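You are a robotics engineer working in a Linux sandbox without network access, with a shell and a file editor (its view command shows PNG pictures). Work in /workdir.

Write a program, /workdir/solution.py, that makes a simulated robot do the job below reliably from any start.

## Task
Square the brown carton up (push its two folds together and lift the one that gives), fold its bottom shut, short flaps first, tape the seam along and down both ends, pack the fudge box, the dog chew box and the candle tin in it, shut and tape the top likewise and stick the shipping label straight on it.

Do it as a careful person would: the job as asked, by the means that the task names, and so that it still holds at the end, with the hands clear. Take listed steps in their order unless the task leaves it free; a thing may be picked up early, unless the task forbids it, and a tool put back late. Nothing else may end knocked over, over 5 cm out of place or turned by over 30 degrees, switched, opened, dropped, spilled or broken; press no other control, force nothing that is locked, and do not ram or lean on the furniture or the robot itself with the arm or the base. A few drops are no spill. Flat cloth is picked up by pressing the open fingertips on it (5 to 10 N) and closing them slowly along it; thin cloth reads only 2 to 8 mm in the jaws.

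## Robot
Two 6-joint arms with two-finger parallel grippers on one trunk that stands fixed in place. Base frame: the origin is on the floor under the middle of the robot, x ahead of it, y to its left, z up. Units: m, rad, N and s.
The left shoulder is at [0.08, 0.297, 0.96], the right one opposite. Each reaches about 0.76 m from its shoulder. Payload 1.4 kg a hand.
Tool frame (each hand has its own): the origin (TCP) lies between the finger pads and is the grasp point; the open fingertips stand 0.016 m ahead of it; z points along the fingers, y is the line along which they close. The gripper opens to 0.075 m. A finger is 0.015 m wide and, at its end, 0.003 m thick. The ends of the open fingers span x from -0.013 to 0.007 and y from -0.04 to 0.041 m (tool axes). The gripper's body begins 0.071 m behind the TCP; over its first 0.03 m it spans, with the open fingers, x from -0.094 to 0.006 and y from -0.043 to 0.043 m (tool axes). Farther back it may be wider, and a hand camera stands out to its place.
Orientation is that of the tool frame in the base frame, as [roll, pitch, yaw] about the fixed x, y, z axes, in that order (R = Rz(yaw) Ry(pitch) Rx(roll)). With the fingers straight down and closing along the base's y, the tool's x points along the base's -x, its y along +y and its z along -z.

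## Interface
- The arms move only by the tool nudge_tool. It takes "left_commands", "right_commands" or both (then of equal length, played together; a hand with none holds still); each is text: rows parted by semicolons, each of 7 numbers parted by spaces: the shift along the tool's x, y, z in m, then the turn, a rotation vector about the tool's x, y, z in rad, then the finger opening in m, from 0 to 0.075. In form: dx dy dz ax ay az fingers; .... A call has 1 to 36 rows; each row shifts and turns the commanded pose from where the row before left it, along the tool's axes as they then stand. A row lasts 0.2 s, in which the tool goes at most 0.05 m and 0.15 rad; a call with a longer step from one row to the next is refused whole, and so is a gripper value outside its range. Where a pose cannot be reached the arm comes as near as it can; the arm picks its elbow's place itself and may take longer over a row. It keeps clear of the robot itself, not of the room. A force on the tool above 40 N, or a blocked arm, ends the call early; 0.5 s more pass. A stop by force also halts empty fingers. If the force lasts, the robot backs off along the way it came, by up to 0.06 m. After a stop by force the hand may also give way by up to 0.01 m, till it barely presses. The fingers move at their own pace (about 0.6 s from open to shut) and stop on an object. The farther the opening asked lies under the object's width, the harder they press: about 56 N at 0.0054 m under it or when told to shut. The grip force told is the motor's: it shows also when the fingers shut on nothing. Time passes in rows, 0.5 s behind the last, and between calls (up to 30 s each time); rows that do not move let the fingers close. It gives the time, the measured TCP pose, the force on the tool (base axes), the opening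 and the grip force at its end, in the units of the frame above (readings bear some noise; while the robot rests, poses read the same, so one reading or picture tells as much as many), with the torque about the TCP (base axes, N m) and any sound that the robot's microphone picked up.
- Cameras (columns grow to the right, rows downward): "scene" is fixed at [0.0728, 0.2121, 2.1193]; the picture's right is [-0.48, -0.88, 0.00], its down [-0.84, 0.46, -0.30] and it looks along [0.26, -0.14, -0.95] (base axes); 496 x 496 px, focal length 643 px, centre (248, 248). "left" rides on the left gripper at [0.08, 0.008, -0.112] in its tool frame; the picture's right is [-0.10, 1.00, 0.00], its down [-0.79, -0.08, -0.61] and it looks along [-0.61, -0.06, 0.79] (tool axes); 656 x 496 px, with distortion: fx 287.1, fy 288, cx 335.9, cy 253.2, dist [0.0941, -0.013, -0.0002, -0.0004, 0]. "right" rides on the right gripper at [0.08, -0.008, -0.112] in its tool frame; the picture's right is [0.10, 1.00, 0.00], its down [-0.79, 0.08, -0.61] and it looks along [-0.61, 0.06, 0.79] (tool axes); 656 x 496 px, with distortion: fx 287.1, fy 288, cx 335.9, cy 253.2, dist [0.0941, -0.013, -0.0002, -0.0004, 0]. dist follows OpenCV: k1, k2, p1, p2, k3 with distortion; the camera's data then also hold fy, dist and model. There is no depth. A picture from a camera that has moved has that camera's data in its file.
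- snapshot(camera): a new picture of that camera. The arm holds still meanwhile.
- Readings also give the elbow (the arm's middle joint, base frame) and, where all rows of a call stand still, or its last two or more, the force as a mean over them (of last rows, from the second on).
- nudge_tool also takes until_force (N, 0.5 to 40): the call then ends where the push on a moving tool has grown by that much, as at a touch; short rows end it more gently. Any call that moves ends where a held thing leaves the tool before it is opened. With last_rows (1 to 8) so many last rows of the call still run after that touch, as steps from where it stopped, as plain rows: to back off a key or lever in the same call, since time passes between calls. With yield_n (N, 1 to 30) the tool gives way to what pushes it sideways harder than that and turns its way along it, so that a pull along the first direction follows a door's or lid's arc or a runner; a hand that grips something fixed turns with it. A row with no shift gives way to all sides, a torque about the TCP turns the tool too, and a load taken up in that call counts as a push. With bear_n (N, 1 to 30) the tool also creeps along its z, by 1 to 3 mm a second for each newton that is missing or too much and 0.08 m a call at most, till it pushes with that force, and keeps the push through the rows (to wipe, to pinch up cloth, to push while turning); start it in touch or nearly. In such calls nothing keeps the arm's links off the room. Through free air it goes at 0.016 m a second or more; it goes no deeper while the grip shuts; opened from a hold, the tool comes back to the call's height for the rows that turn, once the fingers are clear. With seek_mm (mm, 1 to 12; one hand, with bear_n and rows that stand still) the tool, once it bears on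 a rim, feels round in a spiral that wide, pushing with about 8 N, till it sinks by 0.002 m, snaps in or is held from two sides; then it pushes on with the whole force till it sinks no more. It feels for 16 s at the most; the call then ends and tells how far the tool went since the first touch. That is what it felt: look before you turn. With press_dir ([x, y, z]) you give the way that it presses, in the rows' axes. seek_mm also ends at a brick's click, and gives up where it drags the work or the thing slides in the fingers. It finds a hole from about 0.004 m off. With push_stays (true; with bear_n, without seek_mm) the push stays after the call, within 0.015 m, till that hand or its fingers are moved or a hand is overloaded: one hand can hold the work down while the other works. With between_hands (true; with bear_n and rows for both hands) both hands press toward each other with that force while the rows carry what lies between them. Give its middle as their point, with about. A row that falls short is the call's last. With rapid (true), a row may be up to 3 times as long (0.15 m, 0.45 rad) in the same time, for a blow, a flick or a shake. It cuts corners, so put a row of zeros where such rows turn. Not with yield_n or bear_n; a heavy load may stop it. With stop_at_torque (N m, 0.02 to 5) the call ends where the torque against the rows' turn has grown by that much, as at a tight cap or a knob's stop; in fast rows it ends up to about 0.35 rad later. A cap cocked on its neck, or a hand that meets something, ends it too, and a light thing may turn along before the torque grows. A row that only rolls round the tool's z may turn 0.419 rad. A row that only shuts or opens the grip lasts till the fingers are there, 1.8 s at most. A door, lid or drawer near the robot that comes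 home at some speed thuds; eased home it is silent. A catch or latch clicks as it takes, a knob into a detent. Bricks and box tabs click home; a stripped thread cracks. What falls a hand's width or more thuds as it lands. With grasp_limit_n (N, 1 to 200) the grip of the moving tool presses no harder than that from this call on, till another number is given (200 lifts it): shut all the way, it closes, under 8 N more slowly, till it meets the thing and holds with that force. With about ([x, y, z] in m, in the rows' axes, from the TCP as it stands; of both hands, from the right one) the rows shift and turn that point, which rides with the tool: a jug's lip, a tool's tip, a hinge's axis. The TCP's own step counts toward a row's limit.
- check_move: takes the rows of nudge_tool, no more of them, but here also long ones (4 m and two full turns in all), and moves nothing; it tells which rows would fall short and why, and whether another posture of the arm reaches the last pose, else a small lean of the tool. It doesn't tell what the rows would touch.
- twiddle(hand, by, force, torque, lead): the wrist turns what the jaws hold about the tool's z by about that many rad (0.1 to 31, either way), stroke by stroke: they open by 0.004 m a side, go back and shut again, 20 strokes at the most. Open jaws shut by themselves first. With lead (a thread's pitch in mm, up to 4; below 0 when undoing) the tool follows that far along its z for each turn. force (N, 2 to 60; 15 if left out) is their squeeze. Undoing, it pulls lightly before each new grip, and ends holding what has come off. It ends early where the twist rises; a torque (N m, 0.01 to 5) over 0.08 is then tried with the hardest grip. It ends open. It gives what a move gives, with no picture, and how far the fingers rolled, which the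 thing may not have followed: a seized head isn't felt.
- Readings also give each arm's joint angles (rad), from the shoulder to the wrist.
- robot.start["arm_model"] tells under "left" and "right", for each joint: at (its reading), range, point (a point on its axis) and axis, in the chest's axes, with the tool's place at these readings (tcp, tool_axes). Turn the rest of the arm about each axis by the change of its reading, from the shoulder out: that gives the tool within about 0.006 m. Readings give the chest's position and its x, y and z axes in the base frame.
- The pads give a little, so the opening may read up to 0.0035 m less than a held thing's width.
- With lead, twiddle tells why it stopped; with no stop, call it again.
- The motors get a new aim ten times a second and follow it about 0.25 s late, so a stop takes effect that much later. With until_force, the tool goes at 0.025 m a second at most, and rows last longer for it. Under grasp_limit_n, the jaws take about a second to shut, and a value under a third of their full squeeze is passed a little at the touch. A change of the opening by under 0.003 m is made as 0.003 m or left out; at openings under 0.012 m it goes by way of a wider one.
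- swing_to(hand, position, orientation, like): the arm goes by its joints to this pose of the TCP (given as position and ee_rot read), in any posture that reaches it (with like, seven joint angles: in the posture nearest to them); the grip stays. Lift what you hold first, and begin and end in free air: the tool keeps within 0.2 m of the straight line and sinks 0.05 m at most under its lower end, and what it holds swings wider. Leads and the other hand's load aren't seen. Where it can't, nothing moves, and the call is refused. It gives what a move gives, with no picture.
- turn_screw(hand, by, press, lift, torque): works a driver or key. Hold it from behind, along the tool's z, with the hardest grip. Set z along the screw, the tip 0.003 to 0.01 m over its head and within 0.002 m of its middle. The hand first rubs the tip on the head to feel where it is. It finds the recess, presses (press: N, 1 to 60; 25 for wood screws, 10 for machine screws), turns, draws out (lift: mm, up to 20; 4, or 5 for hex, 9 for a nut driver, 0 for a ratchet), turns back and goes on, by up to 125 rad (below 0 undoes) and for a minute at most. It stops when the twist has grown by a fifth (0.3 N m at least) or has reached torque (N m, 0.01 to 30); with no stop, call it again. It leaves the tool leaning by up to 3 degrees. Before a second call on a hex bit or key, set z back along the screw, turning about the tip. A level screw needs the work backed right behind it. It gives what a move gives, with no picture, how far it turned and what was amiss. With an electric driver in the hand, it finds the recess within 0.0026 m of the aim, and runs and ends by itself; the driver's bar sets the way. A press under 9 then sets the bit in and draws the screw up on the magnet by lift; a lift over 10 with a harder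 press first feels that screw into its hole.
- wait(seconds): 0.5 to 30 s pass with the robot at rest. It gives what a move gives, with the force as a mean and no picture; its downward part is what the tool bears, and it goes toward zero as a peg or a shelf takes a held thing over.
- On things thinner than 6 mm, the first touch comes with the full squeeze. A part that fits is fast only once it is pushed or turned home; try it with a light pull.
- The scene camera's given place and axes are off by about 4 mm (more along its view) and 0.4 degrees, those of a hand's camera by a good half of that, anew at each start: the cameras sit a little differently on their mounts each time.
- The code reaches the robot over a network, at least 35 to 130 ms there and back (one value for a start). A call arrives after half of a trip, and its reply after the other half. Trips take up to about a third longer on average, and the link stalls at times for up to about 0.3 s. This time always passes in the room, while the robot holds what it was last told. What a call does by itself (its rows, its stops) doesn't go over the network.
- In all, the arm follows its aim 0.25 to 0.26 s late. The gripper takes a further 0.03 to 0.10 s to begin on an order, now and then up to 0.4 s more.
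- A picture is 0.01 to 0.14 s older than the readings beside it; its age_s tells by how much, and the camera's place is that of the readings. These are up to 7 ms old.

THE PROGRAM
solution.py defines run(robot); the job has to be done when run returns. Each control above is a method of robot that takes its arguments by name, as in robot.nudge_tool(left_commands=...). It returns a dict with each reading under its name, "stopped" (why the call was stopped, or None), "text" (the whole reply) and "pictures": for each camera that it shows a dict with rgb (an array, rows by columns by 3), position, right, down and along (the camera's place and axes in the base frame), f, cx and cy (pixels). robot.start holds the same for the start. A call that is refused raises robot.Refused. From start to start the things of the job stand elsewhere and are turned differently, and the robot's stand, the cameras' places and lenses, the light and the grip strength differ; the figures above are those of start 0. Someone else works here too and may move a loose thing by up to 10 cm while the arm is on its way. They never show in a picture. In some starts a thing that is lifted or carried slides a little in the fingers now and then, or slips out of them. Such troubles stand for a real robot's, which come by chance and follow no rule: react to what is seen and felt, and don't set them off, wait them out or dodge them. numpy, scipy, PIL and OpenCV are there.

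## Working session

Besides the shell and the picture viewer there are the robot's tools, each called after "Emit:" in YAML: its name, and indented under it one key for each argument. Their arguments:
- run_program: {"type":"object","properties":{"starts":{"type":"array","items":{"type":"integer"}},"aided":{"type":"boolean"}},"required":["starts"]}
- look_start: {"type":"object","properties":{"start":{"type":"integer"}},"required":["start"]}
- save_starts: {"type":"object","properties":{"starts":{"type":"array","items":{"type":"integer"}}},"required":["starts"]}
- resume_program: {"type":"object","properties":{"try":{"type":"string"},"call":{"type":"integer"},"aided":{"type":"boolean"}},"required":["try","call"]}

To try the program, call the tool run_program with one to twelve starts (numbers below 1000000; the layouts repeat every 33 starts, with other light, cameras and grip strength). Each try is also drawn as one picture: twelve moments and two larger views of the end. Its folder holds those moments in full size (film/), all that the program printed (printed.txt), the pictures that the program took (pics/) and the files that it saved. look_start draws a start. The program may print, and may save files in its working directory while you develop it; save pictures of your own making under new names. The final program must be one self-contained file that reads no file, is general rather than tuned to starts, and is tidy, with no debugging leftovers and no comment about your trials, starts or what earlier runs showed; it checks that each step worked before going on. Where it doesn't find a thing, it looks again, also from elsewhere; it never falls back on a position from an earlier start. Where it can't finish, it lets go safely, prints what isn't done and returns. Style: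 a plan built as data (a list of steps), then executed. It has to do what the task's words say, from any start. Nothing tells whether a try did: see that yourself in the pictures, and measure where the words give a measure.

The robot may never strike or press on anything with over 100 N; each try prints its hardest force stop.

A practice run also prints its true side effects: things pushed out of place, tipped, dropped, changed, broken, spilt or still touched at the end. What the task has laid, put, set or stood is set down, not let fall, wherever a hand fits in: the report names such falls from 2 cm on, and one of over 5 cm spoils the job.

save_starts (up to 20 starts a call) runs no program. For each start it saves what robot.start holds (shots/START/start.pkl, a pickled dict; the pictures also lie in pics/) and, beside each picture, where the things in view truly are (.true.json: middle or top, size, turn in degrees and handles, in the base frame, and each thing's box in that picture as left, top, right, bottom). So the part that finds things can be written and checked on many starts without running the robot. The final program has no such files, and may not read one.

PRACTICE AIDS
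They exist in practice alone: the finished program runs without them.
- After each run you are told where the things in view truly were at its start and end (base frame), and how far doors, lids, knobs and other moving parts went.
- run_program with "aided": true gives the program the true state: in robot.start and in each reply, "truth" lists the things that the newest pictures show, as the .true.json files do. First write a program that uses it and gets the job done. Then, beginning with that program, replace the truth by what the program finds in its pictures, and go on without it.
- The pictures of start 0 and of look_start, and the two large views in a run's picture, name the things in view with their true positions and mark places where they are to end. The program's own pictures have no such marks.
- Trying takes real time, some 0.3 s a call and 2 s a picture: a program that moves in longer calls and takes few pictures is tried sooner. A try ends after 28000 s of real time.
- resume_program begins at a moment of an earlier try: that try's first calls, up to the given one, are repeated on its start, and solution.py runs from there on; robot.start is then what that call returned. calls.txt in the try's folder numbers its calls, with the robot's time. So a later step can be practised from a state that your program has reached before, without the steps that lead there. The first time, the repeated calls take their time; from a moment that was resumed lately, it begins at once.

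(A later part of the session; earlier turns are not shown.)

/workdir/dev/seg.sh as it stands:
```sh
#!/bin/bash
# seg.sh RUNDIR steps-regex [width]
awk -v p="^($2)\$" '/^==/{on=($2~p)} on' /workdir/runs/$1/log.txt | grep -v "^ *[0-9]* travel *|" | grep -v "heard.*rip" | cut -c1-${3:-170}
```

```bash
cd /workdir && cat src/d_bench.py src/h_plan.py
```

```text
from c_see import *

# ---------------------------------------------------------------- what the robot knows of the bench

Shot = namedtuple("Shot", "camera view joints widths")
PARKED = {h: pose([0.28, SIDE[h] * 0.44, 1.08], axes(dipped(X, 65), x=-X)) for h in HANDS}
VANTAGES = [(-0.08, 0.35, 0.3), (-0.16, 0.26, 0.34), (0.0, 0.3, 0.26)]
SURVEY = [(-0.14, 0.3, 1.1, -0.05, -90), (0.05, 0.1, 1.05, 0.1, -90), (-0.14, 0.05, 1.05, 0.1, -45),
          (-0.05, 0.15, 1.05, -0.05, -45), (-0.14, 0.2, 1.15, -0.05, 0), (-0.14, 0.15, 1.1, 0, 135)]
WELL_SEEN = 0.45
Held = namedtuple("Held", "hand name grasp origin")


class Bench:
    """Keeps track of the carton and the other things, and takes the hands safely past them."""

    def __init__(self, robot):
        self.rig = Rig(robot)
        self.calibration, self.grey = Calibration(self.rig.model), {}
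        self.board, self.places, self.last_seen = None, {}, {}
        self.shape, self.carton = FLAT, None
        self.held = self.gun_home = None
        self.way_back = {}

    def carton_body(self):
        return [] if self.carton is None else self.shape(self.carton)["brown"]

    def bodies(self, *left_out):
        return [p for name, x in self.places.items() if name not in left_out for p in body(name, x)]

    def load(self, hand, T):
        """The pieces of what this hand holds, with the hand at T."""
        if not self.held or self.held.hand != hand:
            return []
        return [carried(T @ inverse(self.held.grasp), piece) for piece in THINGS[self.held.name].body]

    def travel(self, jaws=None, **targets):
        """Takes the hands up, over whatever is in their way, and down to these poses."""
        paths = {}
        for hand, T in targets.items():
            now = self.rig.aimed(hand)
            ends = [np.vstack(hand_pieces(P, OPEN) + self.load(hand, P)) for P in (now, T)]
            way = np.vstack(ends) * [1, 1, 0]
            below = [p[:, 2].max() for p in self.carton_body() + self.bodies() if apart(way, p * [1, 1, 0]) < 0.03]
            floor = max(below, default=BOARD) + 0.03
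            raised = [shifted(P, UP * max(0, floor - end[:, 2].min())) for P, end in zip((now, T), ends)]
            paths[hand] = raised + [T]
        self.rig.move(jaws=jaws, rest=1, **paths)

    def park(self, *hands):
        self.travel({h: OPEN for h in hands}, **{h: PARKED[h] for h in hands})

    def check_grip(self, hand, least, most, what):
        if not least < self.rig.width(hand) < most:
            raise Trouble("%s is not between the %s fingers" % (what, hand))

    def shoot(self, camera):
        view = View(self.rig.robot.snapshot(camera=camera)["pictures"][camera], self.grey.get(camera))
        self.grey[camera] = view.grey
        return Shot(camera, view, {h: self.rig.joints(h) for h in HANDS}, {h: self.rig.width(h) for h in HANDS})

    def develop(self, shot):
        """The shot's view from the camera's true place, with the robot's own parts left out."""
        view, pieces = copy.copy(shot.view), []
        view.place = self.calibration.place(shot.camera, view.place, shot.joints.get(shot.camera))
        for hand, q in shot.joints.items():
            arm = self.calibration.arm[hand]
            parts = hand_pieces(arm.fk(q), shot.widths[hand])
            pieces += parts[:3] if hand == shot.camera else parts + link_pieces(arm, q)
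        view = view.without(pieces)
        if shot.camera in HANDS:
            view.free[335:] = 0
        return view

    def look(self, *cameras):
        return [self.develop(self.shoot(camera)) for camera in cameras]

    def watch(self, hands, target, vantage, turn=0.0):
        """Points the hands' cameras at the target, each from its own side."""
        eyes = {h: target + rot(UP, turn) @ np.multiply(vantage, [1, SIDE[h], 1]) for h in hands}
        self.travel({h: OPEN for h in hands}, **{h: aim(np.clip(eyes[h], [0.24, -0.55, 0], [0.38, 0.55, 2]), target) for h in hands})

    def survey(self):
        """Calibrates the arms and cameras on the flat carton, and finds all things."""
        self.park(*HANDS)
        self.rig.anchor(*HANDS)
        shots = [self.shoot("scene")]
        board, carton = self.first_sight(shots[0])
        for hand in HANDS:
            side = SIDE[hand]
            for ahead, aside, height, offset, roll in SURVEY:
                eye = np.array([0.205 + carton[0] / 2 + ahead, carton[1] / 2 + side * aside, height])
                target = np.array([carton[0], carton[1] + side * offset, BOARD])
                self.rig.move(rest=1, **{hand: aim(eye, target, rot(target - eye, side * roll) @ -X)})
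                shots.append(self.shoot(hand))
            self.park(hand)
        shots.append(self.shoot("scene"))
        self.calibration = Calibration(self.rig.model)
        sightings = [Sighting(s.camera, s.view.place, s.joints.get(s.camera),
                              resect(self.develop(s), carton, board, 0.05 if s.camera in HANDS else 0)) for s in shots]
        self.carton, self.board, misfit = self.calibration.solve(sightings, carton, board)
        good = [s.camera for s, m in zip(sightings, misfit) if m < 15 and s.fit.support > 0.35]
        if min(map(good.count, HANDS)) < 5 or misfit[[0, -1]].max() > 20:
            raise Trouble("the views of the flat carton disagree")
        self.rig.arm = dict(self.calibration.arm)
        views = [self.develop(shot) for shot in shots]
        self.places = {}
        for name in THINGS:
            self.spot(name, views)
        for name in THINGS:
            self.place(name)

    def first_sight(self, shot):
        """Finds the board and the flat carton on it, in the scene's picture or else with a hand's camera."""
        for hand in (None, *HANDS):
            if hand:
                self.watch([hand], np.array([0.47, -0.07, BOARD]), (-0.17, 0.2, 0.45))
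                shot = self.shoot(hand)
                self.park(hand)
            views = [self.develop(shot)]
            board = scan(views, PACKING_BOARD, 0, 0.016, (0.48, -0.05), 0.25, np.arange(-9, 10, 1.5))
            board = refine(views, PACKING_BOARD, board, [0.02, 0.02, 3])
            carton = refine(views, FLAT, scan(views, FLAT, 0.01, 0.016, board.x, 0.2, range(-60, 120, 3)), [0.02, 0.02, 4])
            if min(board.support, carton.support) > WELL_SEEN:
                return board.x, carton.x
        raise Trouble("the flat carton is not to be seen")

    def spot(self, name, views):
        """Searches these views for a thing on the board, and tells whether it is there."""
        thing = THINGS[name]
        shape = rigid(**{thing.colour: thing.pieces})
        turning = len(thing.headings) > 1
        for centre, reach in ((self.last_seen.get(name), 0.13), (self.board, 0.5)):
            if centre is None:
                continue
            x = scan(views, shape, thing.level, 0.009, centre, reach, thing.headings)
            near = [v.without(self.carton_body() + self.bodies(name), frame(x)[:3, 3]) for v in views]
            fit = refine(near, shape, climb(near, shape, x, [0.004, 0.004, 4 * turning]), [0.01, 0.01, 8 * turning + 1e-3])
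            if fit.support > WELL_SEEN and doubt(fit) < 0.0035:
                self.places[name] = self.last_seen[name] = fit.x
                return True
        return False

    def find(self, name, hand=None):
        """Looks for a thing: with the given hand from where it is, then from other places."""
        if hand and self.spot(name, self.look(hand)):
            return
        spread = [self.board + [ahead, aside, 0] for ahead in (-0.1, 0.08) for aside in (0.3, 0, -0.3)]
        for x in [self.last_seen.get(name, self.board)] + spread:
            looking = "left" if x[1] > self.board[1] else "right"
            self.park(*[h for h in HANDS if h != looking and self.rig.opening[h] == OPEN])
            self.watch([looking], frame(x)[:3, 3], (-0.1, 0.03, 0.33))
            if self.spot(name, self.look(looking)) or self.spot(name, self.look("scene")):
                if looking != hand:
                    self.park(looking)
                return
        raise Trouble("the %s is not to be seen" % name)

    def place(self, name):
        """Where a thing lies on the board."""
        if name not in self.places:
            self.find(name)
        return self.places[name]

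    def fit_carton(self, views, steps):
        views = [v.without(self.bodies()) for v in views]
        steps = np.array(steps, float)[:len(self.carton)]
        spread = np.array([0.02, 0.02, 5, 6, 10, 10, 10, 10])[:len(steps)]
        x = climb(views, self.shape, self.carton, steps * (np.arange(len(steps)) < 3))
        fit = refine(views, self.shape, climb(views, self.shape, x, steps / 2), spread)
        if fit.support > 0.33 and doubt(fit) < 0.003:
            self.carton = fit.x
            return True
        return False

    def find_carton(self, hands=HANDS, here=False, steps=(0.02, 0.02, 8, 10, 0, 0, 0, 0)):
        """Measures the carton anew, starting from what is expected; gives the views."""
        height = np.vstack(self.carton_body())[:, 2].max() - BOARD
        for vantage in [None] * here + VANTAGES:
            if vantage:
                self.watch(hands, frame(self.carton, 0.01)[:3, 3], vantage + UP * 0.35 * height, self.carton[2] / 2)
            views = self.look(*HANDS, "scene")
            if self.fit_carton(views, steps):
                return views
        raise Trouble("the carton is not as expected")
from g_tape import *

# ---------------------------------------------------------------- the plan

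Step = namedtuple("Step", "words action arguments", defaults=[()])
TRIES = 3
PLAN = [Step("calibrate and find the things", Bench.survey),
        Step("make room", make_room),
        Step("square the carton up", square_up),
        Step("set the walls square", true_up),
        Step("stand the carton bottom up", stand_up),
        Step("fold the short bottom flaps", fold_short_flaps),
        Step("fold the long bottom flaps", fold_long_flaps),
        Step("press them flat", press_long_flaps),
        Step("turn the carton for taping", slide, ["taping"]),
        Step("tape the bottom", tape_seam),
        Step("turn the carton back", slide, ["turning"]),
        Step("turn the carton over", turn_over),
        Step("pack the fudge box", pack, [FUDGE]),
        Step("pack the dog chew box", pack, [CHEWS]),
        Step("pack the candle tin", pack, [TIN]),
        Step("fold the short top flaps", fold_short_flaps),
        Step("fold the long top flaps", fold_long_flaps),
        Step("press them flat", press_long_flaps),
        Step("turn the carton for taping", slide, ["taping"]),
        Step("tape the top", tape_seam),
        Step("put the tape gun back", return_gun),
        Step("stick the label on", stick_label),
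        Step("clear the hands", Bench.park, HANDS)]


def let_go(bench):
    """Sets down whatever the hands hold, and takes them clear of the work."""
    rig, way_back, bench.way_back = bench.rig, bench.way_back, {}
    if way_back:
        rig.move(step=0.015, turn=5, rest=1, **way_back)
    holding = [bench.held.hand] if bench.held and still_held(bench) else []
    bench.held = bench.held if holding else None
    ways = {h: shifted(rig.at(h), 0.04 * (UP - rig.at(h)[:3, 2])) for h in HANDS if h not in holding}
    rig.move(jaws={h: min(OPEN, max(0.035, rig.width(h) + 0.012)) for h in ways}, grasp_limit=200, **{h: rig.at(h) for h in ways})
    rig.move(step=0.015, **ways)
    bench.park(*ways)
    if holding:
        put_back(bench)
        bench.park(*holding)
    rig.anchor(*HANDS)


def attempt(bench, action, *arguments):
    """Gives what went wrong in the action, or None."""
    try:
        action(bench, *arguments)
    except (Trouble, bench.rig.robot.Refused) as trouble:
        return str(trouble)
    return None


def perform(bench, step):
    """Does one step; if it goes wrong, lets go, looks at the carton again and tries anew."""
    for _ in range(TRIES):
        problem = attempt(bench, step.action, *step.arguments)
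        if not problem:
            break
        any(attempt(bench, let_go) is None for _ in range(TRIES))
        if step is not PLAN[0] and attempt(bench, Bench.find_carton):
            break
    return problem


def run(robot):
    bench = Bench(robot)
    for index, step in enumerate(PLAN):
        problem = perform(bench, step)
        if problem:
            print("Stopped, since %s. Not done: %s." % (problem, "; ".join(s.words for s in PLAN[index:])))
            return
    print("The carton is packed, taped and labelled.")
```

```bash
cd /workdir && cat src/e_carton.py
```

```text
from d_bench import *

# ---------------------------------------------------------------- handling the carton

TAPING_HEADING = 55


def in_step(*moments):
    """Turns a sequence of {hand: pose} into a path for each hand."""
    return {hand: [moment[hand] for moment in moments] for hand in moments[0]}


def raised(moment, height):
    return {hand: shifted(T, UP * height) for hand, T in moment.items()}


def work_spot(board, purpose):
    """Where on this board both arms reach the carton well: x, y, heading."""
    if purpose == "squaring":
        return np.array([min(0.483, board[0] + 0.075), min(-0.11, board[1] - 0.02), 0])
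    x, y, heading, overhang = {"folding": (0.43, -0.06, 0, 0.09), "taping": (0.43, -0.11, TAPING_HEADING, 0.09),
                               "turning": (0.44, -0.09, 10, 0.1), "packing": (0.41, -0.06, 6, 0.13)}[purpose]
    return np.array([np.clip(x, board[0] - overhang, board[0] + 0.015), y, heading])


def under_wall(flat):
    """The place of the flat carton's lower long wall."""
    return flat + 0.085 * level(flat[2] + 90)


def stop_finger(y, z, lean):
    """The left fingertips as a stop for the left fold."""
    return tip([-0.005, y, z], [0.35, -sin(lean), -cos(lean)], x=-X)


def fold_finger(span, angle):
    """The right fingertips at the right fold, this far from the left fold and this steeply above it."""
    lean = 15 - 0.4 * angle
    return tip([0, 0.12 - span * cos(angle), span * sin(angle) - 0.002], [0.15, sin(lean), -cos(lean)], x=-X)


def corner_finger(walls):
    """The right fingertips at the upper right corner of the lying carton."""
    return tip([0, -0.125 - 0.17 * cos(walls), 0.17 * sin(walls) - 0.008], [0.2, 0, -1], x=-X)


def drag(bench, target):
    """Slides the flat carton to a place under the fingertips of both hands."""
    rig, start = bench.rig, bench.carton
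    middle = (start[2] + target[2]) / 2

    def hands(share, force, height=0.0):
        x = start + share * (target - start)
        spots = {h: frame(x, 0.011 + height)[:3, 3] + SIDE[h] * 0.1 * level(90 + x[2] - middle) for h in HANDS}
        return {h: rig.pushing(h, tip(spots[h], dipped(level(-SIDE[h] * 50), 58), x=-UP), -UP * force) for h in HANDS}
    bench.travel({h: 0 for h in HANDS}, **hands(0, 0, 0.05))
    rig.move(step=0.012, rest=1, **in_step(hands(0, 0), hands(0, 7)))
    rig.move(step=0.012, turn=4, rest=2, **in_step(*[hands(share, 7) for share in np.linspace(0, 1, 7)]))
    rig.move(step=0.02, **in_step(hands(1, 0), hands(1, 0, 0.08)))
    bench.carton = target


def square_up(bench):
    """Pushes the two folds together, lifts the right one and bends the walls over till they stay."""
    rig = bench.rig
    if bench.shape is lying:
        return
    for _ in range(4):
        C, seen = frame(under_wall(bench.carton)), bench.carton
        down = {"left": C @ stop_finger(0.13, -0.002, 38), "right": C @ fold_finger(0.43, 0)}
        bench.travel({h: 0 for h in HANDS}, **raised(down, 0.09))
        bench.find_carton(here=True)
        if np.linalg.norm((bench.carton - seen) * [1, 1, 0.003]) < 0.01:
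            break
    C, spot = frame(under_wall(bench.carton)), work_spot(bench.board, "squaring") + UP * bench.carton[2]
    down = {"left": C @ stop_finger(0.13, -0.002, 38), "right": C @ fold_finger(0.43, 0)}
    rig.move(step=0.02, jaws={h: 0 for h in HANDS}, **in_step(raised(down, 0.04), down))
    rig.move(step=0.008, left=C @ stop_finger(0.105, -0.002, 38), right=C @ fold_finger(0.39, 0))
    rig.move(step=0.015, right=[C @ fold_finger(0.39, angle) for angle in (4, 15, 25, 30)])
    for span in np.arange(0.36, 0.21, -0.02):
        rig.move(step=0.025, right=C @ fold_finger(span, min(35, 56 - 75 * span)))
        if span < 0.29 and rig.lag("right") < 0.05:
            break
    else:
        raise Trouble("the folds do not give")
    rig.move(step=0.01, left=C @ stop_finger(0.117, 0.012, 38))
    rig.move(step=0.01, left=frame(spot) @ stop_finger(0.117, 0.012, 38), right=frame(spot) @ fold_finger(0.28, 35))
    bench.shape, bench.carton = lying, np.r_[spot, 88]
    overbend(bench, 10)


def overbend(bench, seconds):
    """Holds the walls bent past square for a while, lets them spring back and measures them."""
    rig, C = bench.rig, frame(bench.carton)
    rig.move(step=0.01, turn=3.5, left=C @ stop_finger(0.117, 0.009, 55), right=C @ corner_finger(95))
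    rig.move(step=0.01, right=[C @ corner_finger(walls) for walls in (110, 120, 128)])
    rig.wait(seconds)
    back = [corner_finger(walls) for walls in (115, 100, 85, 75)] + [shifted(corner_finger(70), [0, -0.05, 0.03])]
    rig.move(step=0.015, right=[C @ T for T in back])
    rig.move(left=C @ stop_finger(0.167, 0.09, 55))
    bench.find_carton()


def true_up(bench):
    """Bends the walls over again as long as they rest short of square."""
    for _ in range(3):
        if bench.carton[3] > 84:
            return
        C, walls = frame(bench.carton), bench.carton[3]
        bench.travel({h: 0 for h in HANDS}, left=C @ stop_finger(0.16, 0.07, 55),
                     right=C @ shifted(corner_finger(walls), [0, -0.04, 0]))
        bench.rig.move(step=0.015, left=C @ stop_finger(0.125, 0.009, 55))
        bench.carton[3] = 88
        overbend(bench, min(0.7 * (89 - walls), 14))
    raise Trouble("the walls spring back too far")


def stand_up(bench):
    """Takes the lying carton by its upper flap and stands it on its far end."""
    if bench.shape is not lying:
        return
    rig, C, walls = bench.rig, frame(bench.carton), bench.carton[3]
    flap = np.array([-0.108, -0.17 * cos(walls), 0.17 * sin(walls)])
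    spot = work_spot(bench.board, "folding")

    def hand(point, pitch):
        return pose(point, rot(Y, pitch) @ axes(level(20), y=-UP))

    def hanging(tilt, height=0.0):
        return frame(spot) @ hand([-0.077, -0.02, height] + rot(Y, tilt) @ [-0.243, 0, 0.17], 76)
    bench.travel({"right": 0.06}, left=PARKED["left"], right=C @ hand(flap + [-0.075, -0.08, 0.06], 45))
    rig.move(step=0.025, rest=1, right=[C @ hand(flap + [-0.06, -0.02, 0.022], 35), C @ hand(flap + UP * 0.005, 25)])
    rig.move(step=0.006, rest=1, jaws={"right": 0.025}, right=C @ hand(flap + [0.002, 0.003, 0.022], 25))
    rig.move(step=0.018, rest=1, jaws={"right": 0}, right=C @ hand(flap + [0.02, 0.02, 0.09], 25))
    bench.check_grip("right", 0.001, 0.007, "the flap")
    bench.way_back = {"right": C @ hand(flap + [0.01, 0.01, 0.04], 25)}
    rig.move(step=0.02, turn=5, rest=2, right=[C @ hand(flap + [0.02, 0.04, 0.14], 45), hanging(65, 0.025)])
    bench.shape, bench.carton, bench.way_back = Standing(INVERTED), np.r_[spot, 88, 0, 0, 0, 0], {"right": hanging(90)}
    rig.move(step=0.015, rest=2, right=[hanging(tilt) for tilt in range(65, 91, 5)])
    bench.way_back = {}
    rig.grip(right=0.04)
    rig.move(right=[shifted(hanging(90), d) for d in ([-0.01, -0.02, 0.06], [-0.07, -0.2, 0.08])])
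    bench.find_carton()


def fold_short_flaps(bench):
    """Folds both short flaps in at once, each with one finger's pad, so that their pushes cancel."""
    rig, C = bench.rig, frame(bench.carton, bench.shape.hinge - 0.0035)

    def hands(angle, lead, away=0.0):
        poses = {}
        for hand in HANDS:
            outward = Y * SIDE[hand]
            along, out = flap_axes(outward, angle)
            pad = outward * (0.122 + away) + 0.066 * along - lead * out - 0.015 * X
            poses[hand] = C @ tip(pad + 0.0225 * dipped(-outward, 52 - 90), dipped(-outward, 52), x=-X)
        return poses
    bench.travel({h: 0.045 for h in HANDS}, **raised(hands(0, -0.035), 0.05))
    rig.move(rest=1, **hands(0, -0.018))
    for angles in ((0, 10, 20, 30, 45), (60, 75, 90, 105)):
        rig.move(step=0.012, rest=1, **in_step(*[hands(angle, min(0.022, angle / 1000)) for angle in angles]))
    jammed = max(map(rig.lag, HANDS)) > 0.05
    rig.move(step=0.02, **in_step(hands(100, 0), hands(80, 0), raised(hands(40, 0, 0.05), 0.04)))
    if not jammed:
        bench.carton[[4, 6]] = 60
    bench.find_carton(steps=(0.01, 0.01, 4, 6, 0, 0, 0, 0))
    if jammed or abs(bench.carton[3] - 90) > 8:
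        raise Trouble("the short flaps jam")


def fold_long_flaps(bench):
    """Holds the short flaps down, and creases the long ones over them by their side edges."""
    rig, C = bench.rig, frame(bench.carton, bench.shape.hinge)

    def pinch(hand, angle, lean, height, inset):
        side = SIDE[hand]
        along, _ = flap_axes(-side * X, angle)
        point = -side * 0.087 * X + side * (0.12 - inset) * Y + height * along
        return C @ tip(point, -side * Y * cos(lean) - along * sin(lean), x=-side * along)

    def easiest(hand, leans):
        return max(leans, key=lambda lean: rig.ease(hand, *[pinch(hand, a, lean, 0.06, 0.033) for a in (10, 45, 82)]))
    near_lean, far_lean = easiest("left", (-15, -5, 5, 15)), easiest("right", (20, 28, 36, 45))

    def low(angle, height, force=0.0, inset=0.036):
        return rig.pushing("left", pinch("left", angle, 36, height, inset), -UP * force)

    def near(angle, inset=0.033, rise=0.0):
        return shifted(pinch("left", angle, near_lean, 0.056, inset), UP * rise)

    def far(angle, inset=0.033, rise=0.0):
        return shifted(pinch("right", angle, far_lean, 0.06, inset), UP * rise)

    def holder(y, z, x=0.028):
        return C @ tip([x, -y, z], dipped(Y, 48), x=-Y)
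    bench.travel({"left": 0.04, "right": 0}, left=shifted(low(0, 0.05, inset=-0.04), UP * 0.06), right=holder(0.09, 0.15))
    rig.move(rest=1, left=[low(0, 0.05, inset=-0.04), low(0, 0.04, inset=0.03)],
             right=[holder(0.07, 0.08), holder(0.065, 0.045)])
    rig.move(step=0.012, rest=1, jaws={"left": 0.015}, left=low(0, 0.002, 3.5), right=holder(0.06, -0.012))
    if max(rig.fingertips(hand)[2] for hand in HANDS) > C[2, 3] + 0.016:
        raise Trouble("the short flaps do not go down")
    rig.grip(left=0)
    bench.check_grip("left", 0.001, 0.007, "the near flap")
    bench.way_back = {"left": low(5, 0.002)}
    rig.move(turn=4.6, rest=1, left=[low(angle, 0.002, 3) for angle in (15, 30, 46)])
    if rig.lag("left") > 0.035:
        raise Trouble("the near flap jams")
    rig.move(rest=1, jaws={"right": 0.045},
             right=[holder(0.08, 0.05), holder(0.17, 0.09, 0.07), far(3, -0.04, 0.02), far(3)])
    rig.grip(right=0)
    bench.check_grip("right", 0.001, 0.007, "the far flap")
    rig.move(turn=5.2, right=[far(angle, rise=-0.008) for angle in (12, 22, 34, 48, 64, 84)],
             left=[low(angle, 0.002, 3) for angle in (46, 45, 39, 32, 28, 26)])
    bench.way_back = {}
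    rig.move(turn=5.7, jaws={"left": 0.02}, left=low(22, 0.005), right=far(62))
    rig.move(step=0.02, rest=1, jaws={"left": 0.04}, left=[low(20, 0.03, inset=0.02), near(18)], right=[far(54), far(50)])
    rig.grip(left=0)
    bench.check_grip("left", 0.001, 0.007, "the near flap")
    rig.move(turn=5.2, rest=1, left=[near(angle, rise=-0.006) for angle in (28, 46, 64, 84)])
    rig.move(turn=5.7, jaws={h: 0.012 for h in HANDS}, left=near(50), right=far(48))
    rig.move(jaws={h: 0.02 for h in HANDS}, left=[near(46, -0.03), near(30, -0.06, 0.08)],
             right=[far(46, -0.03), far(30, -0.06, 0.08)])
    bench.carton[4:] = 86, 38, 86, 38
    bench.find_carton(steps=(0.01, 0.01, 4, 0, 0, 0, 0, 0))


def press_long_flaps(bench):
    """Presses both long flaps flat, so that they stay low enough for one hand to hold them."""
    rig, C = bench.rig, frame(bench.carton, bench.shape.hinge)

    def hands(angle, force=0.0, away=0.0):
        poses = {}
        for hand in HANDS:
            side = SIDE[hand]
            along, out = flap_axes(-side * X, angle)
            T = C @ tip(side * np.array([-0.087, 0.045, 0]) + 0.062 * along + (0.003 + away) * out,
                        dipped(-side * Y, 50), x=side * Y)
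            poses[hand] = rig.pushing(hand, T, -C[:3, :3] @ out * force)
        return poses
    bench.travel({h: 0 for h in HANDS}, **raised(hands(35, away=0.025), 0.06))
    rig.move(**hands(35, away=0.02))
    rig.move(step=0.012, rest=2, **in_step(hands(40), hands(55, 2), hands(70, 5), hands(85, 9), hands(98, 12)))
    flat = max(rig.fingertips(hand)[2] for hand in HANDS) < C[2, 3] + 0.012
    rig.move(step=0.02, **in_step(hands(90), hands(70), hands(50, away=0.005), raised(hands(45, away=0.015), 0.04)))
    bench.carton[[5, 7]] = 50
    bench.find_carton(steps=(0.01, 0.01, 4, 0, 0, 0, 0, 0))
    if not flat:
        raise Trouble("the long flaps do not go flat")


def slide(bench, purpose):
    """Takes two opposite corners between the open fingers and slides the carton to its work spot."""
    rig, target = bench.rig, work_spot(bench.board, purpose)
    height, squeeze = (0.125, 2.5) if bench.shape.hinge == INVERTED else (0.072, 6)
    for _ in range(3):
        start = bench.carton[:3].copy()
        if np.linalg.norm((start - target) * [1, 1, 0.003]) < 0.025:
            return

        def hands(share, clearance, force):
            x, poses = start + share * (target - start), {}
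            C = frame(x, height)
            for hand in HANDS:
                corner = SIDE[hand] * np.array([HALF_WIDTH, HALF_LENGTH, 0])
                facing = level(max(-125, -102 - x[2]) if hand == "left" else min(55, 92 - x[2]))
                point = corner + unit(corner) * clearance - SIDE[hand] * 0.03 * np.abs(np.cross(UP, facing))
                T = C @ tip(point - 0.005 * facing, dipped(facing, 46), x=-UP)
                poses[hand] = rig.pushing(hand, T, -C[:3, :3] @ unit(corner) * force)
            return poses
        bench.travel({h: 0.06 for h in HANDS}, **raised(hands(0, 0.07, 0), 0.13))
        rig.move(**hands(0, 0.045, 0))
        rig.move(step=0.015, rest=1, **in_step(hands(0, 0, 0), hands(0, 0, squeeze)))
        rig.move(step=0.015, turn=4.6, rest=2, **in_step(*[hands(share, 0, squeeze) for share in (0.25, 0.5, 0.75, 1)]))
        bench.carton[:3] = target
        rig.move(step=0.02, **in_step(hands(1, 0, 0), hands(1, 0.04, 0), raised(hands(1, 0.05, 0), 0.13)))
        bench.find_carton()
    raise Trouble("the carton does not go to its place")


def turn_over(bench):
    """Lifts the carton between both hands, rolls it over with the left wrist and sets it down."""
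    if bench.shape.hinge == UPRIGHT:
        return
    rig, spot = bench.rig, work_spot(bench.board, "packing")
    start, aloft, end = np.r_[bench.carton[:3], 0.119], np.array([0.44, -0.08, 13, 0.252]), np.r_[spot, 0.07]
    up = np.array([0, 0, 0, 1])

    def hands(x, roll, pitch, force=10.0, clearance=0.0):
        C = frame(x, x[3])
        R = rot(X, pitch) @ rot(Y, roll) @ axes(-Y, x=-UP)
        upper = 0.024 * (pitch > 0) * UP
        spots = {"left": Y * (0.124 + clearance) + upper, "right": -Y * (0.126 + clearance)}
        poses = {"left": C @ tip(spots["left"] - rot(X, pitch) @ upper, R[:, 2], x=R[:, 0]),
                 "right": tip(carried(C, spots["right"]), dipped(level(88), 30 + 8 * (pitch >= 30)), x=-X)}
        return {h: rig.braced(h, T, (carried(C, spots[h]), force * (SIDE[h] * C[:3, 1] - 0.055 * UP)))
                for h, T in poses.items()}
    bench.travel({"left": 0.045, "right": 0}, **hands(start + 0.13 * up, -90, 30, 0, 0.06))
    rig.move(**hands(start, -90, 15, 0, 0.03))
    rig.move(step=0.012, rest=1, **in_step(hands(start, -90, 15, 0), hands(start, -90, 15)))
    bench.way_back = hands(start, -90, 15)
    rig.move(step=0.01, rest=1, **hands(start + 0.03 * up, -90, 12))
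    rig.move(step=0.015, turn=4.6, rest=1, **in_step(hands((start + aloft) / 2 + 0.02 * up, -90, 5), hands(aloft, -90, 0)))
    rig.move(turn=6.9, rest=1, **in_step(*[hands(aloft, roll, 0) for roll in range(-60, 91, 30)]))
    bench.shape, bench.carton, bench.way_back = Standing(UPRIGHT), np.r_[spot, 90, 0, 0, 0, 0], hands(end, 90, 30)
    rig.move(step=0.02, turn=4.6, rest=1, **in_step(hands(aloft - [0, 0, 3, 0.06], 90, 15), hands(end + 0.03 * up, 90, 30)))
    rig.move(step=0.008, rest=1, **hands(end - 0.008 * up, 90, 30))
    bench.way_back = {}
    rig.move(step=0.02, **in_step(hands(end, 90, 30, 0), hands(end + 0.01 * up, 90, 30, 0, 0.03),
                                  hands(end + 0.2 * up, 90, 30, 0, 0.07)))
    bench.find_carton()
```

```bash
cd /workdir && cat src/f_goods.py; dev/seg.sh 097_start17 9 200 | head -70
```

```text
from e_carton import *

# ---------------------------------------------------------------- handling the goods and the tape gun

Good = namedtuple("Good", "hand width height lean berth")
GOODS = {FUDGE: Good("left", 0.052, 0.036, -20, (0.036, -0.055)), CHEWS: Good("left", 0.055, 0.04, -20, (-0.036, -0.055)),
         TIN: Good("right", 0.055, 0.04, -30, (0, 0.062))}
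ROLLER, MIDDLE = np.array([0.14, -0.048, 0.029]), np.array([0.01, 0, 0.029])
TAPING_GRASP = tip([-0.055, -0.018, 0.005], dipped(X, 78), x=X)
MOVING_GRASPS = [tip([x, -0.018, 0.014], dipped(X, pitch), x=-X) for x in (-0.06, -0.08) for pitch in (90, 78, 66)]


def rolling(y, z, tilt):
    """The tape gun, nose down, with its roller at this place."""
    R = np.array([[0, 0, -1], [-sin(tilt), -cos(tilt), 0], [-cos(tilt), sin(tilt), 0]])
    return pose([0, y, z] - R @ ROLLER, R)


GUN_READY = frame([0.46, -0.36, 29]) @ rolling(0, 0.18, 0)


def grasp_of(name, heading, lean, offset=0.0):
    """The hand on one of the goods, with its camera toward this heading."""
    R = axes(-UP * cos(lean) + level(heading) * sin(lean), x=level(heading))
    return pose(offset * level(heading) + UP * (GOODS[name].height - 0.006), R)


def grasps_of(name, leans):
    if name == TIN:
        return [grasp_of(name, heading, lean) for lean in leans for heading in range(0, 360, 30)]
    return [grasp_of(name, heading, lean, offset) for lean in leans for heading in (0, 180) for offset in (0.008, 0.022)]


def hand_for(name):
    return GOODS[name].hand if name in GOODS else "right"


def jaws_for(name):
    return min(OPEN, GOODS[name].width + 0.018) if name in GOODS else 0.055


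def best_grasp(bench, name, grasps, *places, others=None):
    """The grasp that is best in reach and clear of other things at all these places, or None."""
    others = bench.bodies(name) + bench.carton_body() if others is None else others
    best, rating = None, 0
    for H in grasps:
        poses = [frame(x) @ H for x in places]
        pieces = [np.vstack([p, p + UP * 0.06]) for T in poses for p in hand_pieces(T, jaws_for(name))]
        clear = min(room(pieces, others), 0.012) - 0.002
        if clear > 0:
            ease = min(bench.rig.ease(hand_for(name), *poses, *[shifted(T, UP * 0.05) for T in poses]), 0.17)
            if ease * clear > rating:
                best, rating = H, ease * clear
            if rating > 0.00169:
                break
    return best


def pick(bench, name, grasps, *also_at):
    """Hovers over a thing till it is seen to lie still there, grips it and gives the grasp."""
    rig, hand = bench.rig, hand_for(name)
    for _ in range(5):
        seen = bench.place(name)
        H = best_grasp(bench, name, grasps, seen, *also_at)
        if H is None:
            raise Trouble("the hand has no room at the " + name)
        hover = shifted(frame(seen) @ H, UP * 0.075)
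        bench.travel({hand: jaws_for(name)}, **{hand: hover})
        bench.find(name, hand)
        now = bench.places[name]
        now[2] = seen[2] + wrap(now[2] - seen[2], 360 if name == GUN else 180)
        if np.linalg.norm((now - seen) * [1, 1, 0.001]) < 0.012 and gap(rig.aimed(hand), hover)[0] < 0.03:
            break
    else:
        raise Trouble("the %s does not lie still" % name)
    T = frame(now) @ H
    rig.move(step=0.015, rest=1, **{hand: [shifted(T, UP * 0.045), T]})
    rig.grip(200 if name == GUN else 15, **{hand: 0})
    bench.held = Held(hand, name, H, bench.places.pop(name))
    check_held(bench)
    return H


def still_held(bench):
    width = GOODS[bench.held.name].width if bench.held.name in GOODS else 0.022
    return width - 0.007 < bench.rig.width(bench.held.hand) < width + 0.005


def check_held(bench):
    if not still_held(bench):
        raise Trouble("the %s is not between the fingers" % bench.held.name)


def loaded(bench, G, force=np.zeros(3)):
    """The pose to aim for so that the held thing rests at G, with this force on the tape gun's roller."""
    hand, name, grasp, _ = bench.held
    return bench.rig.braced(hand, G @ grasp, (carried(G, MIDDLE), -UP * (5 if name == GUN else 1.5)), (carried(G, ROLLER), force))


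def set_down(bench, place):
    """Lowers the held thing from just above a place on the board, lets go and looks where it lies."""
    rig, (hand, name, grasp, _) = bench.rig, bench.held
    T = frame(place) @ grasp
    rig.move(step=0.008, rest=1, **{hand: shifted(T, -UP * 0.002)})
    rig.grip(200, **{hand: jaws_for(name)})
    bench.held = None
    bench.places[name] = bench.last_seen[name] = place.copy()
    rig.move(step=0.025, rest=1, **{hand: shifted(T, UP * 0.085)})
    bench.find(name, hand)
    if np.linalg.norm(bench.places[name][:2] - place[:2]) > 0.02:
        raise Trouble("the %s is not where it was put" % name)


def put_back(bench):
    """Takes the held thing back to where it was picked up."""
    rig, (hand, name, grasp, origin) = bench.rig, bench.held
    G = frame(origin)
    if name == GUN and (rig.at(hand) @ inverse(grasp))[2, 2] < 0.7:
        bench.travel(right=loaded(bench, GUN_READY))
        rig.move(turn=5.7, right=loaded(bench, shifted(G, UP * 0.13)))
    bench.travel(**{hand: loaded(bench, shifted(G, UP * 0.03))})
    set_down(bench, origin)


def way_out(bench):
    """The shortest shift along the board after which the thing just gripped can be lifted freely."""
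    own, others = body(bench.held.name, bench.held.origin), bench.bodies() + bench.carton_body()
    shifts = [level(heading) * distance for distance in (0, 0.025, 0.05) for heading in range(0, 360, 45)]
    return max(shifts, key=lambda d: min(room([np.vstack([p + d / 2, p + d]) for p in own], others), 0.003) +
               min(room([np.vstack([p + d, p + d + UP * 0.1]) for p in own], others), 0.006))


def carry(bench, name, grasps, target):
    """Lifts a thing just clear of the others, and sets it down at another place on the board."""
    rig, hand = bench.rig, hand_for(name)
    H = pick(bench, name, grasps, target)
    start, end, out = frame(bench.held.origin) @ H, frame(target) @ H, way_out(bench)
    swept = [np.vstack([p + out, q]) for p, q in zip(bench.load(hand, start), bench.load(hand, end))]
    passed = [p[:, 2].max() - BOARD for p in bench.bodies() + bench.carton_body() if room(swept, [p]) < 0.01]
    height = UP * (max(passed, default=0) + 0.02)
    rig.move(step=0.015, turn=4.6, rest=1, **{hand: [shifted(start, UP * 0.008), shifted(start, out + UP * 0.008),
                                                     shifted(start, out + height), shifted(end, height)]})
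    check_held(bench)
    set_down(bench, target)


def on_board(bench, pieces, overhang):
    corners = carried(inverse(frame(bench.board)), np.vstack(pieces))
    return (np.abs(corners[:, :2]) < np.array([0.185, 0.46]) + overhang).all()


def places_near(bench, x, headings):
    """Places all over the board, the nearest to x first."""
    grid = itertools.product(np.arange(-0.16, 0.17, 0.02), np.arange(-0.44, 0.45, 0.02))
    spots = [carried(frame(bench.board), [a, b, 0])[:2] for a, b in grid]
    places = [np.r_[spot, heading] for spot in spots for heading in headings(spot)]
    return sorted(places, key=lambda p: np.linalg.norm((p - x) * [1, 1, 0.0007]))


def set_aside(bench, name, needed):
    """Moves one of the goods to the nearest place that is not needed and from which it can be packed."""
    here, grasps = bench.places[name], grasps_of(name, (0, -20, 20, 35))
    grasps = [H for H in grasps if best_grasp(bench, name, [H], here) is not None]
    taken = needed + bench.bodies(name) + bench.carton_body()
    for x in places_near(bench, here, lambda _: [here[2]] if name == TIN else here[2] + np.arange(-90, 91, 30)):
        pieces = body(name, x)
        if grasps and on_board(bench, pieces, 0) and room(pieces, taken) > 0.018 \
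                and best_grasp(bench, name, grasps_of(name, [GOODS[name].lean]), x) is not None \
                and best_grasp(bench, name, grasps, x) is not None:
            return carry(bench, name, grasps, x)
    raise Trouble("there is no free place for the " + name)


def gun_berth(bench, home):
    """The nearest place where the tape gun lies so that the wrist can take it for taping."""
    shoulder = bench.rig.arm["right"].points[0]
    busy = [carried(frame(work_spot(bench.board, purpose)), drum(0, 0, 0.19, (0, 0.2))) for purpose in ("taping", "folding")]
    for x in places_near(bench, home, lambda spot: [heading_of(spot - shoulder[:2]) + 68]):
        pieces = body(GUN, x)
        if on_board(bench, pieces[1:], 0.01) and room(pieces, busy) > 0.01 \
                and best_grasp(bench, GUN, [TAPING_GRASP], x, others=[]) is not None \
                and best_grasp(bench, GUN, MOVING_GRASPS, x, home, others=[]) is not None:
            return x
    raise Trouble("the tape gun is out of reach")


def flat_target(bench):
    """Where the flat carton has to lie for squaring: where it is, if the hands can work there."""
    feeder, middle = body(LABEL, bench.place(LABEL)), bench.board + [-0.03, -0.01, 0]
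    for x, leeway in ((bench.carton, 0.003), (middle, 0.02)):
        left = hand_pieces(frame(under_wall(x)) @ stop_finger(0.13, -0.002, 38), 0)
        if abs(x[2]) < 16 and x[0] < bench.board[0] + 0.04 and room(left, feeder) > leeway:
            return x
    return middle + [0, -0.025, 0]


def make_room(bench):
    """Moves goods out of the way of the work, and slides the flat carton to where it can be squared."""
    for _ in range(7):
        flat = flat_target(bench)
        C, W = frame(under_wall(flat)), frame(work_spot(bench.board, "squaring") + UP * flat[2])
        needed = [np.vstack(FLAT(x)["brown"]) for x in np.linspace(bench.carton, flat, 7)]
        needed += hand_pieces(C @ stop_finger(0.13, -0.002, 38), 0) + hand_pieces(C @ fold_finger(0.43, 0), 0)
        needed += hand_pieces(W @ stop_finger(0.125, 0.009, 55), 0)
        needed += [np.vstack([carried(T, box((-0.137, 0.137), (-0.15, 0.125), (0, 0.1))) for T in (C, W)])]
        needed += [carried(frame(work_spot(bench.board, purpose)), drum(0, 0, 0.16, (0, 0.2)))
                   for purpose in ("folding", "taping", "packing")]
        berth = gun_berth(bench, bench.place(GUN))
        needed += body(GUN, berth) + hand_pieces(frame(berth) @ TAPING_GRASP, jaws_for(GUN))
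        in_way = [name for name in GOODS if room(body(name, bench.place(name)), needed) < 0.006]
        if in_way:
            free = [name for name in in_way if best_grasp(bench, name, grasps_of(name, (0, -20, 20)), bench.places[name]) is not None]
            set_aside(bench, (free + in_way)[0], needed)
        elif flat is not bench.carton:
            drag(bench, flat)
            bench.find_carton()
        else:
            return
    raise Trouble("things stay in the way")


def pack(bench, name):
    """Takes one of the goods and sets it down in its berth on the carton's floor."""
    rig, good = bench.rig, GOODS[name]
    hand, grasps = good.hand, grasps_of(name, [good.lean])
    bench.park(*[h for h in HANDS if h != hand])
    if name not in bench.places and is_packed(bench, name):
        return
    if best_grasp(bench, name, grasps, bench.place(name)) is None:
        set_aside(bench, name, [])
    H = pick(bench, name, grasps)
    start, out = frame(bench.held.origin) @ H, way_out(bench)
    C = frame(bench.carton, 0.008) @ pose([0, 0, 0], rot(UP, SIDE[hand] * 90 - heading_of(H[:3, 0])))
    across, along = good.berth

    def inside(x, y, z, load=1.5):
        T = shifted(C, rot(UP, bench.carton[2]) @ [x, y, z]) @ H
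        return rig.braced(hand, T, (T[:3, 3], -UP * load))
    entry = along + SIDE[hand] * 0.008
    rig.move(step=0.02, **{hand: [shifted(start, UP * 0.008), shifted(start, out + UP * 0.008), shifted(start, out + UP * 0.05)]})
    check_held(bench)
    rig.move(rest=1, **{hand: [shifted(start, out + UP * 0.225), inside(0, entry, 0.22)]})
    check_held(bench)
    rig.move(step=0.02, rest=1, **{hand: [inside(0, entry, 0.12), inside(across / 3.6, entry, 0.065)]})
    rig.move(step=0.012, rest=1, **{hand: [inside(across, along, 0.05), inside(across, along, 0.01), inside(across, along, -0.006, 0)]})
    check_held(bench)
    bench.held = None
    rig.grip(200, **{hand: good.width + 0.008})
    rig.move(step=0.02, **{hand: [inside(0.95 * across, along, 0.04, 0), inside(0, entry, 0.08, 0), inside(0, entry, 0.22, 0)]})
    if not is_packed(bench, name):
        raise Trouble("the %s is not in the carton" % name)


def is_packed(bench, name):
    """Looks into the carton, and tells whether the thing lies there below the rim."""
    hand, C = GOODS[name].hand, frame(bench.carton)
    bench.watch([hand], carried(C, [0, GOODS[name].berth[1], 0.04]), (-0.04, 0.1, 0.32))
    view, = bench.look(hand)
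    inner = view.cover([carried(C, box((-0.083, 0.083), (-0.118, 0.118), (0.008, 0.05)))])
    return np.sum(inner * view.free * (view.like(THINGS[name].colour) > 0)) > 250
== 9 tape the bottom
  #14 tap 435,-473,9 s0.96 d0.4 err -1,-5,-1
   122 pick |r e2,-1,4 w55 z766
   123 pick G[440,-468,777 y10 t0] |r e2,-1,4 w22 z766
   124 carry G[422,-467,782 y43 t2] |r e-6,2,-9 w22 z773
   125 set_do G[430,-469,777 y43 t0] |r e2,0,6 w22 z766
   126 set_do |r e2,-1,6 w55 z766
   127 set_do |r e-1,1,-6 w55 z841
  #15 tap 427,-474,42 s0.97 d0.4 err -1,-3,-1
  carry tape gun 424,-472,43
   130 hold_s |l e0,0,0 w75 z1012
   131 hold_s bb=66 fb=62 lb=88 rb=88 |l e8,-9,27 w75 z964
   132 hold_s bb=90 fb=90 lb=90 rb=90 |l e25,-27,63 w54 z936
  #16 carton 430,-112,56,92,91,98,87,89 s0.45 d0.2 err 1,0,0,2,1,7,-3,-2
  #17 tap 426,-475,43 s0.65 d0.3 err -2,-4,-1
   140 pick |r e3,-2,3 w55 z756
   141 pick G[432,-470,777 y43 t0] |r e2,-1,2 w22 z755
   142 take_g G[422,-474,901 y43 t3] |r e-8,-2,-20 w22 z883
   143 take_g C[385,-180,884 y-34 t90] G[483,-403,1063 y125 t90] |r e-1,-3,-29 w22 z1121
  take_gun -1,0,-3,2,-16,2 s0.89
   146 tape_s C[385,-181,884 y-34 t90] true(-4,-166,-48 th-20) mine(-3,-165,-42 th-21) |r e2,-4,-32 w22 z1065
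   147 tape_s true(2,-139,-46 th-19) mine(2,-134,-40 th-20) |r e28,-25,-23 w22 z1068
   148 tape_s true(2,-137,-27 th-19) mine(2,-134,-23 th-20) |r e28,-24,-19 w22 z1087
   149 tape_s true(2,-138,-21 th-19) mine(3,-134,-16 th-19) |r e31,-25,-27 w22 z1094
   150 tape_s true(2,-140,-11 th-17) mine(2,-134,-4 th-17) |r e31,-25,-25 w22 z1108
   151 tape_s true(3,-85,18 th-24) mine(0,-84,23 th-24) |r e12,-6,-19 w22 z1123
   152 tape_s true(-1,-94,12 th-2) mine(-1,-93,15 th-2) |r e-5,2,-3 w22 z1143
   153 tape_s true(0,-60,13 th6) mine(1,-59,15 th6) |r e3,-3,0 w22 z1147
   154 tape_s C[385,-180,884 y-34 t90] true(-2,-60,13 th6) mine(1,-58,15 th6) |l e0,0,-3 w55 z974
   155 tape_s true(-1,-61,13 th6) mine(1,-58,15 th6) |l e27,-33,70 w0 z938
   156 tape_s true(0,81,14 th38) mine(2,85,14 th37) |l e26,-33,70 w0 z938 |r e2,-2,4 w22 z1124
   157 tape_s true(-2,103,14 th45) mine(-1,108,13 th44) |l e26,-33,70 w0 z938 |r e3,-4,0 w22 z1111
   158 tape_s true(-2,142,-1 th52) mine(-4,146,-1 th51) |l e26,-33,70 w0 z938 |r e-3,0,-21 w22 z1080
   159 tape_s true(0,135,-8 th53) mine(-2,133,-6 th52) |l e27,-36,73 w0 z938 |r e-19,18,-13 w22 z1073
   160 tape_s C[385,-181,884 y-34 t90] true(2,136,-19 th52) mine(-1,133,-18 th52) |l e27,-36,73 w0 z938 |r e-18,18,-10 w22 z1062
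   161 tape_s true(2,134,-39 th53) mine(-1,133,-38 th52) |l e27,-36,73 w0 z938 |r e-18,17,-10 w22 z1042
   heard 162 snap
   162 tape_s C[389,-184,884 y-33 t90] true(2,135,-44 th38) mine(-1,129,-42 th37) |l e24,-35,72 w0 z938 |r e-19,13,-24 w22 z1067
   163 tape_s true(-10,176,51 th10) mine(-11,168,54 th10) |l e20,-34,70 w0 z938 |r e-4,-4,-39 w22 z1185
   164 tape_s true(0,-190,36 th-6) mine(10,-198,44 th-5) |l e20,-34,70 w0 z938 |r e6,-4,-38 w22 z1172
   165 tape_s true(2,-192,46 th-5) mine(11,-201,51 th-4) |l e0,-2,-5 w0 z994
   166 travel G[483,-399,1059 y141 t89] |r e-3,-4,-31 w22 z1117
   167 put_ba G[432,-472,905 y43 t1] |r e-8,-5,-15 w22 z883
   168 travel G[433,-473,807 y42 t1] |r e-10,-4,-11 w22 z786
   169 set_do G[430,-474,777 y43 t0] |r e0,-4,6 w22 z755
   170 set_do G[431,-474,777 y43 t0] |r e1,-5,6 w55 z755
   171 set_do |r e-2,-3,-4 w55 z831
  #18 tap 427,-480,42 s0.68 d0.3 err -2,-4,-1
  #19 carton 434,-114,56,90,88,96,89,88 s0.65 d0.4 err 1,0,-1,0,-2,6,-1,-2
  tape_cover [0. 1. 1.]
  TROUBLE the tape covers only [0. 1. 1.] of right end, seam and left end
   178 let_go bt=0 |l e0,1,0 w75 z1049 |r e-1,-1,0 w75 z1052
   179 let_go |l e0,-1,0 w75 z1125 |r e1,-2,-4 w75 z1123
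  #21 carton 433,-114,56,90,88,94,89,90 s0.63 d0.4 err 1,0,-1,0,-2,4,-1,-1
   188 hold_s |l e1,0,-1 w75 z1011
   189 hold_s |l e2,1,4 w75 z940
   190 hold_s C[390,-181,884 y-34 t90] ft=1 |l e16,-19,64 w55 z936
  #22 carton 435,-113,56,91,90,92,87,84 s0.46 d0.3 err 1,0,0,1,0,2,-3,-6
  #23 tap 426,-481,42 s0.67 d0.3 err -2,-5,-1
   198 pick |r e2,-1,4 w55 z757
   199 pick G[432,-475,777 y43 t0] |r e1,-1,3 w22 z756
   200 take_g C[390,-182,884 y-34 t90] G[424,-480,902 y43 t3] |r e-7,-3,-18 w22 z884
   201 take_g G[487,-400,1063 y61 t93] |r e-1,-3,-28 w22 z1121
  take_gun -1,1,1,2,-27,7 s0.86
   204 tape_s true(7,-165,-53 th-21) mine(2,-169,-44 th-20) |r e5,-5,-33 w22 z1065
   205 tape_s true(9,-140,-45 th-20) mine(2,-133,-40 th-20) |r e29,-25,-24 w22 z1069
   206 tape_s true(11,-139,-31 th-19) mine(3,-133,-26 th-20) |r e28,-24,-23 w22 z1084
   207 tape_s true(12,-140,-21 th-18) mine(3,-133,-16 th-19) |r e31,-25,-27 w22 z1096
   208 tape_s true(9,-139,-11 th-17) mine(2,-133,-5 th-18) |r e31,-25,-27 w22 z1108
   209 tape_s true(8,-139,-1 th-16) mine(3,-132,5 th-17) |r e31,-25,-25 w22 z1120
```

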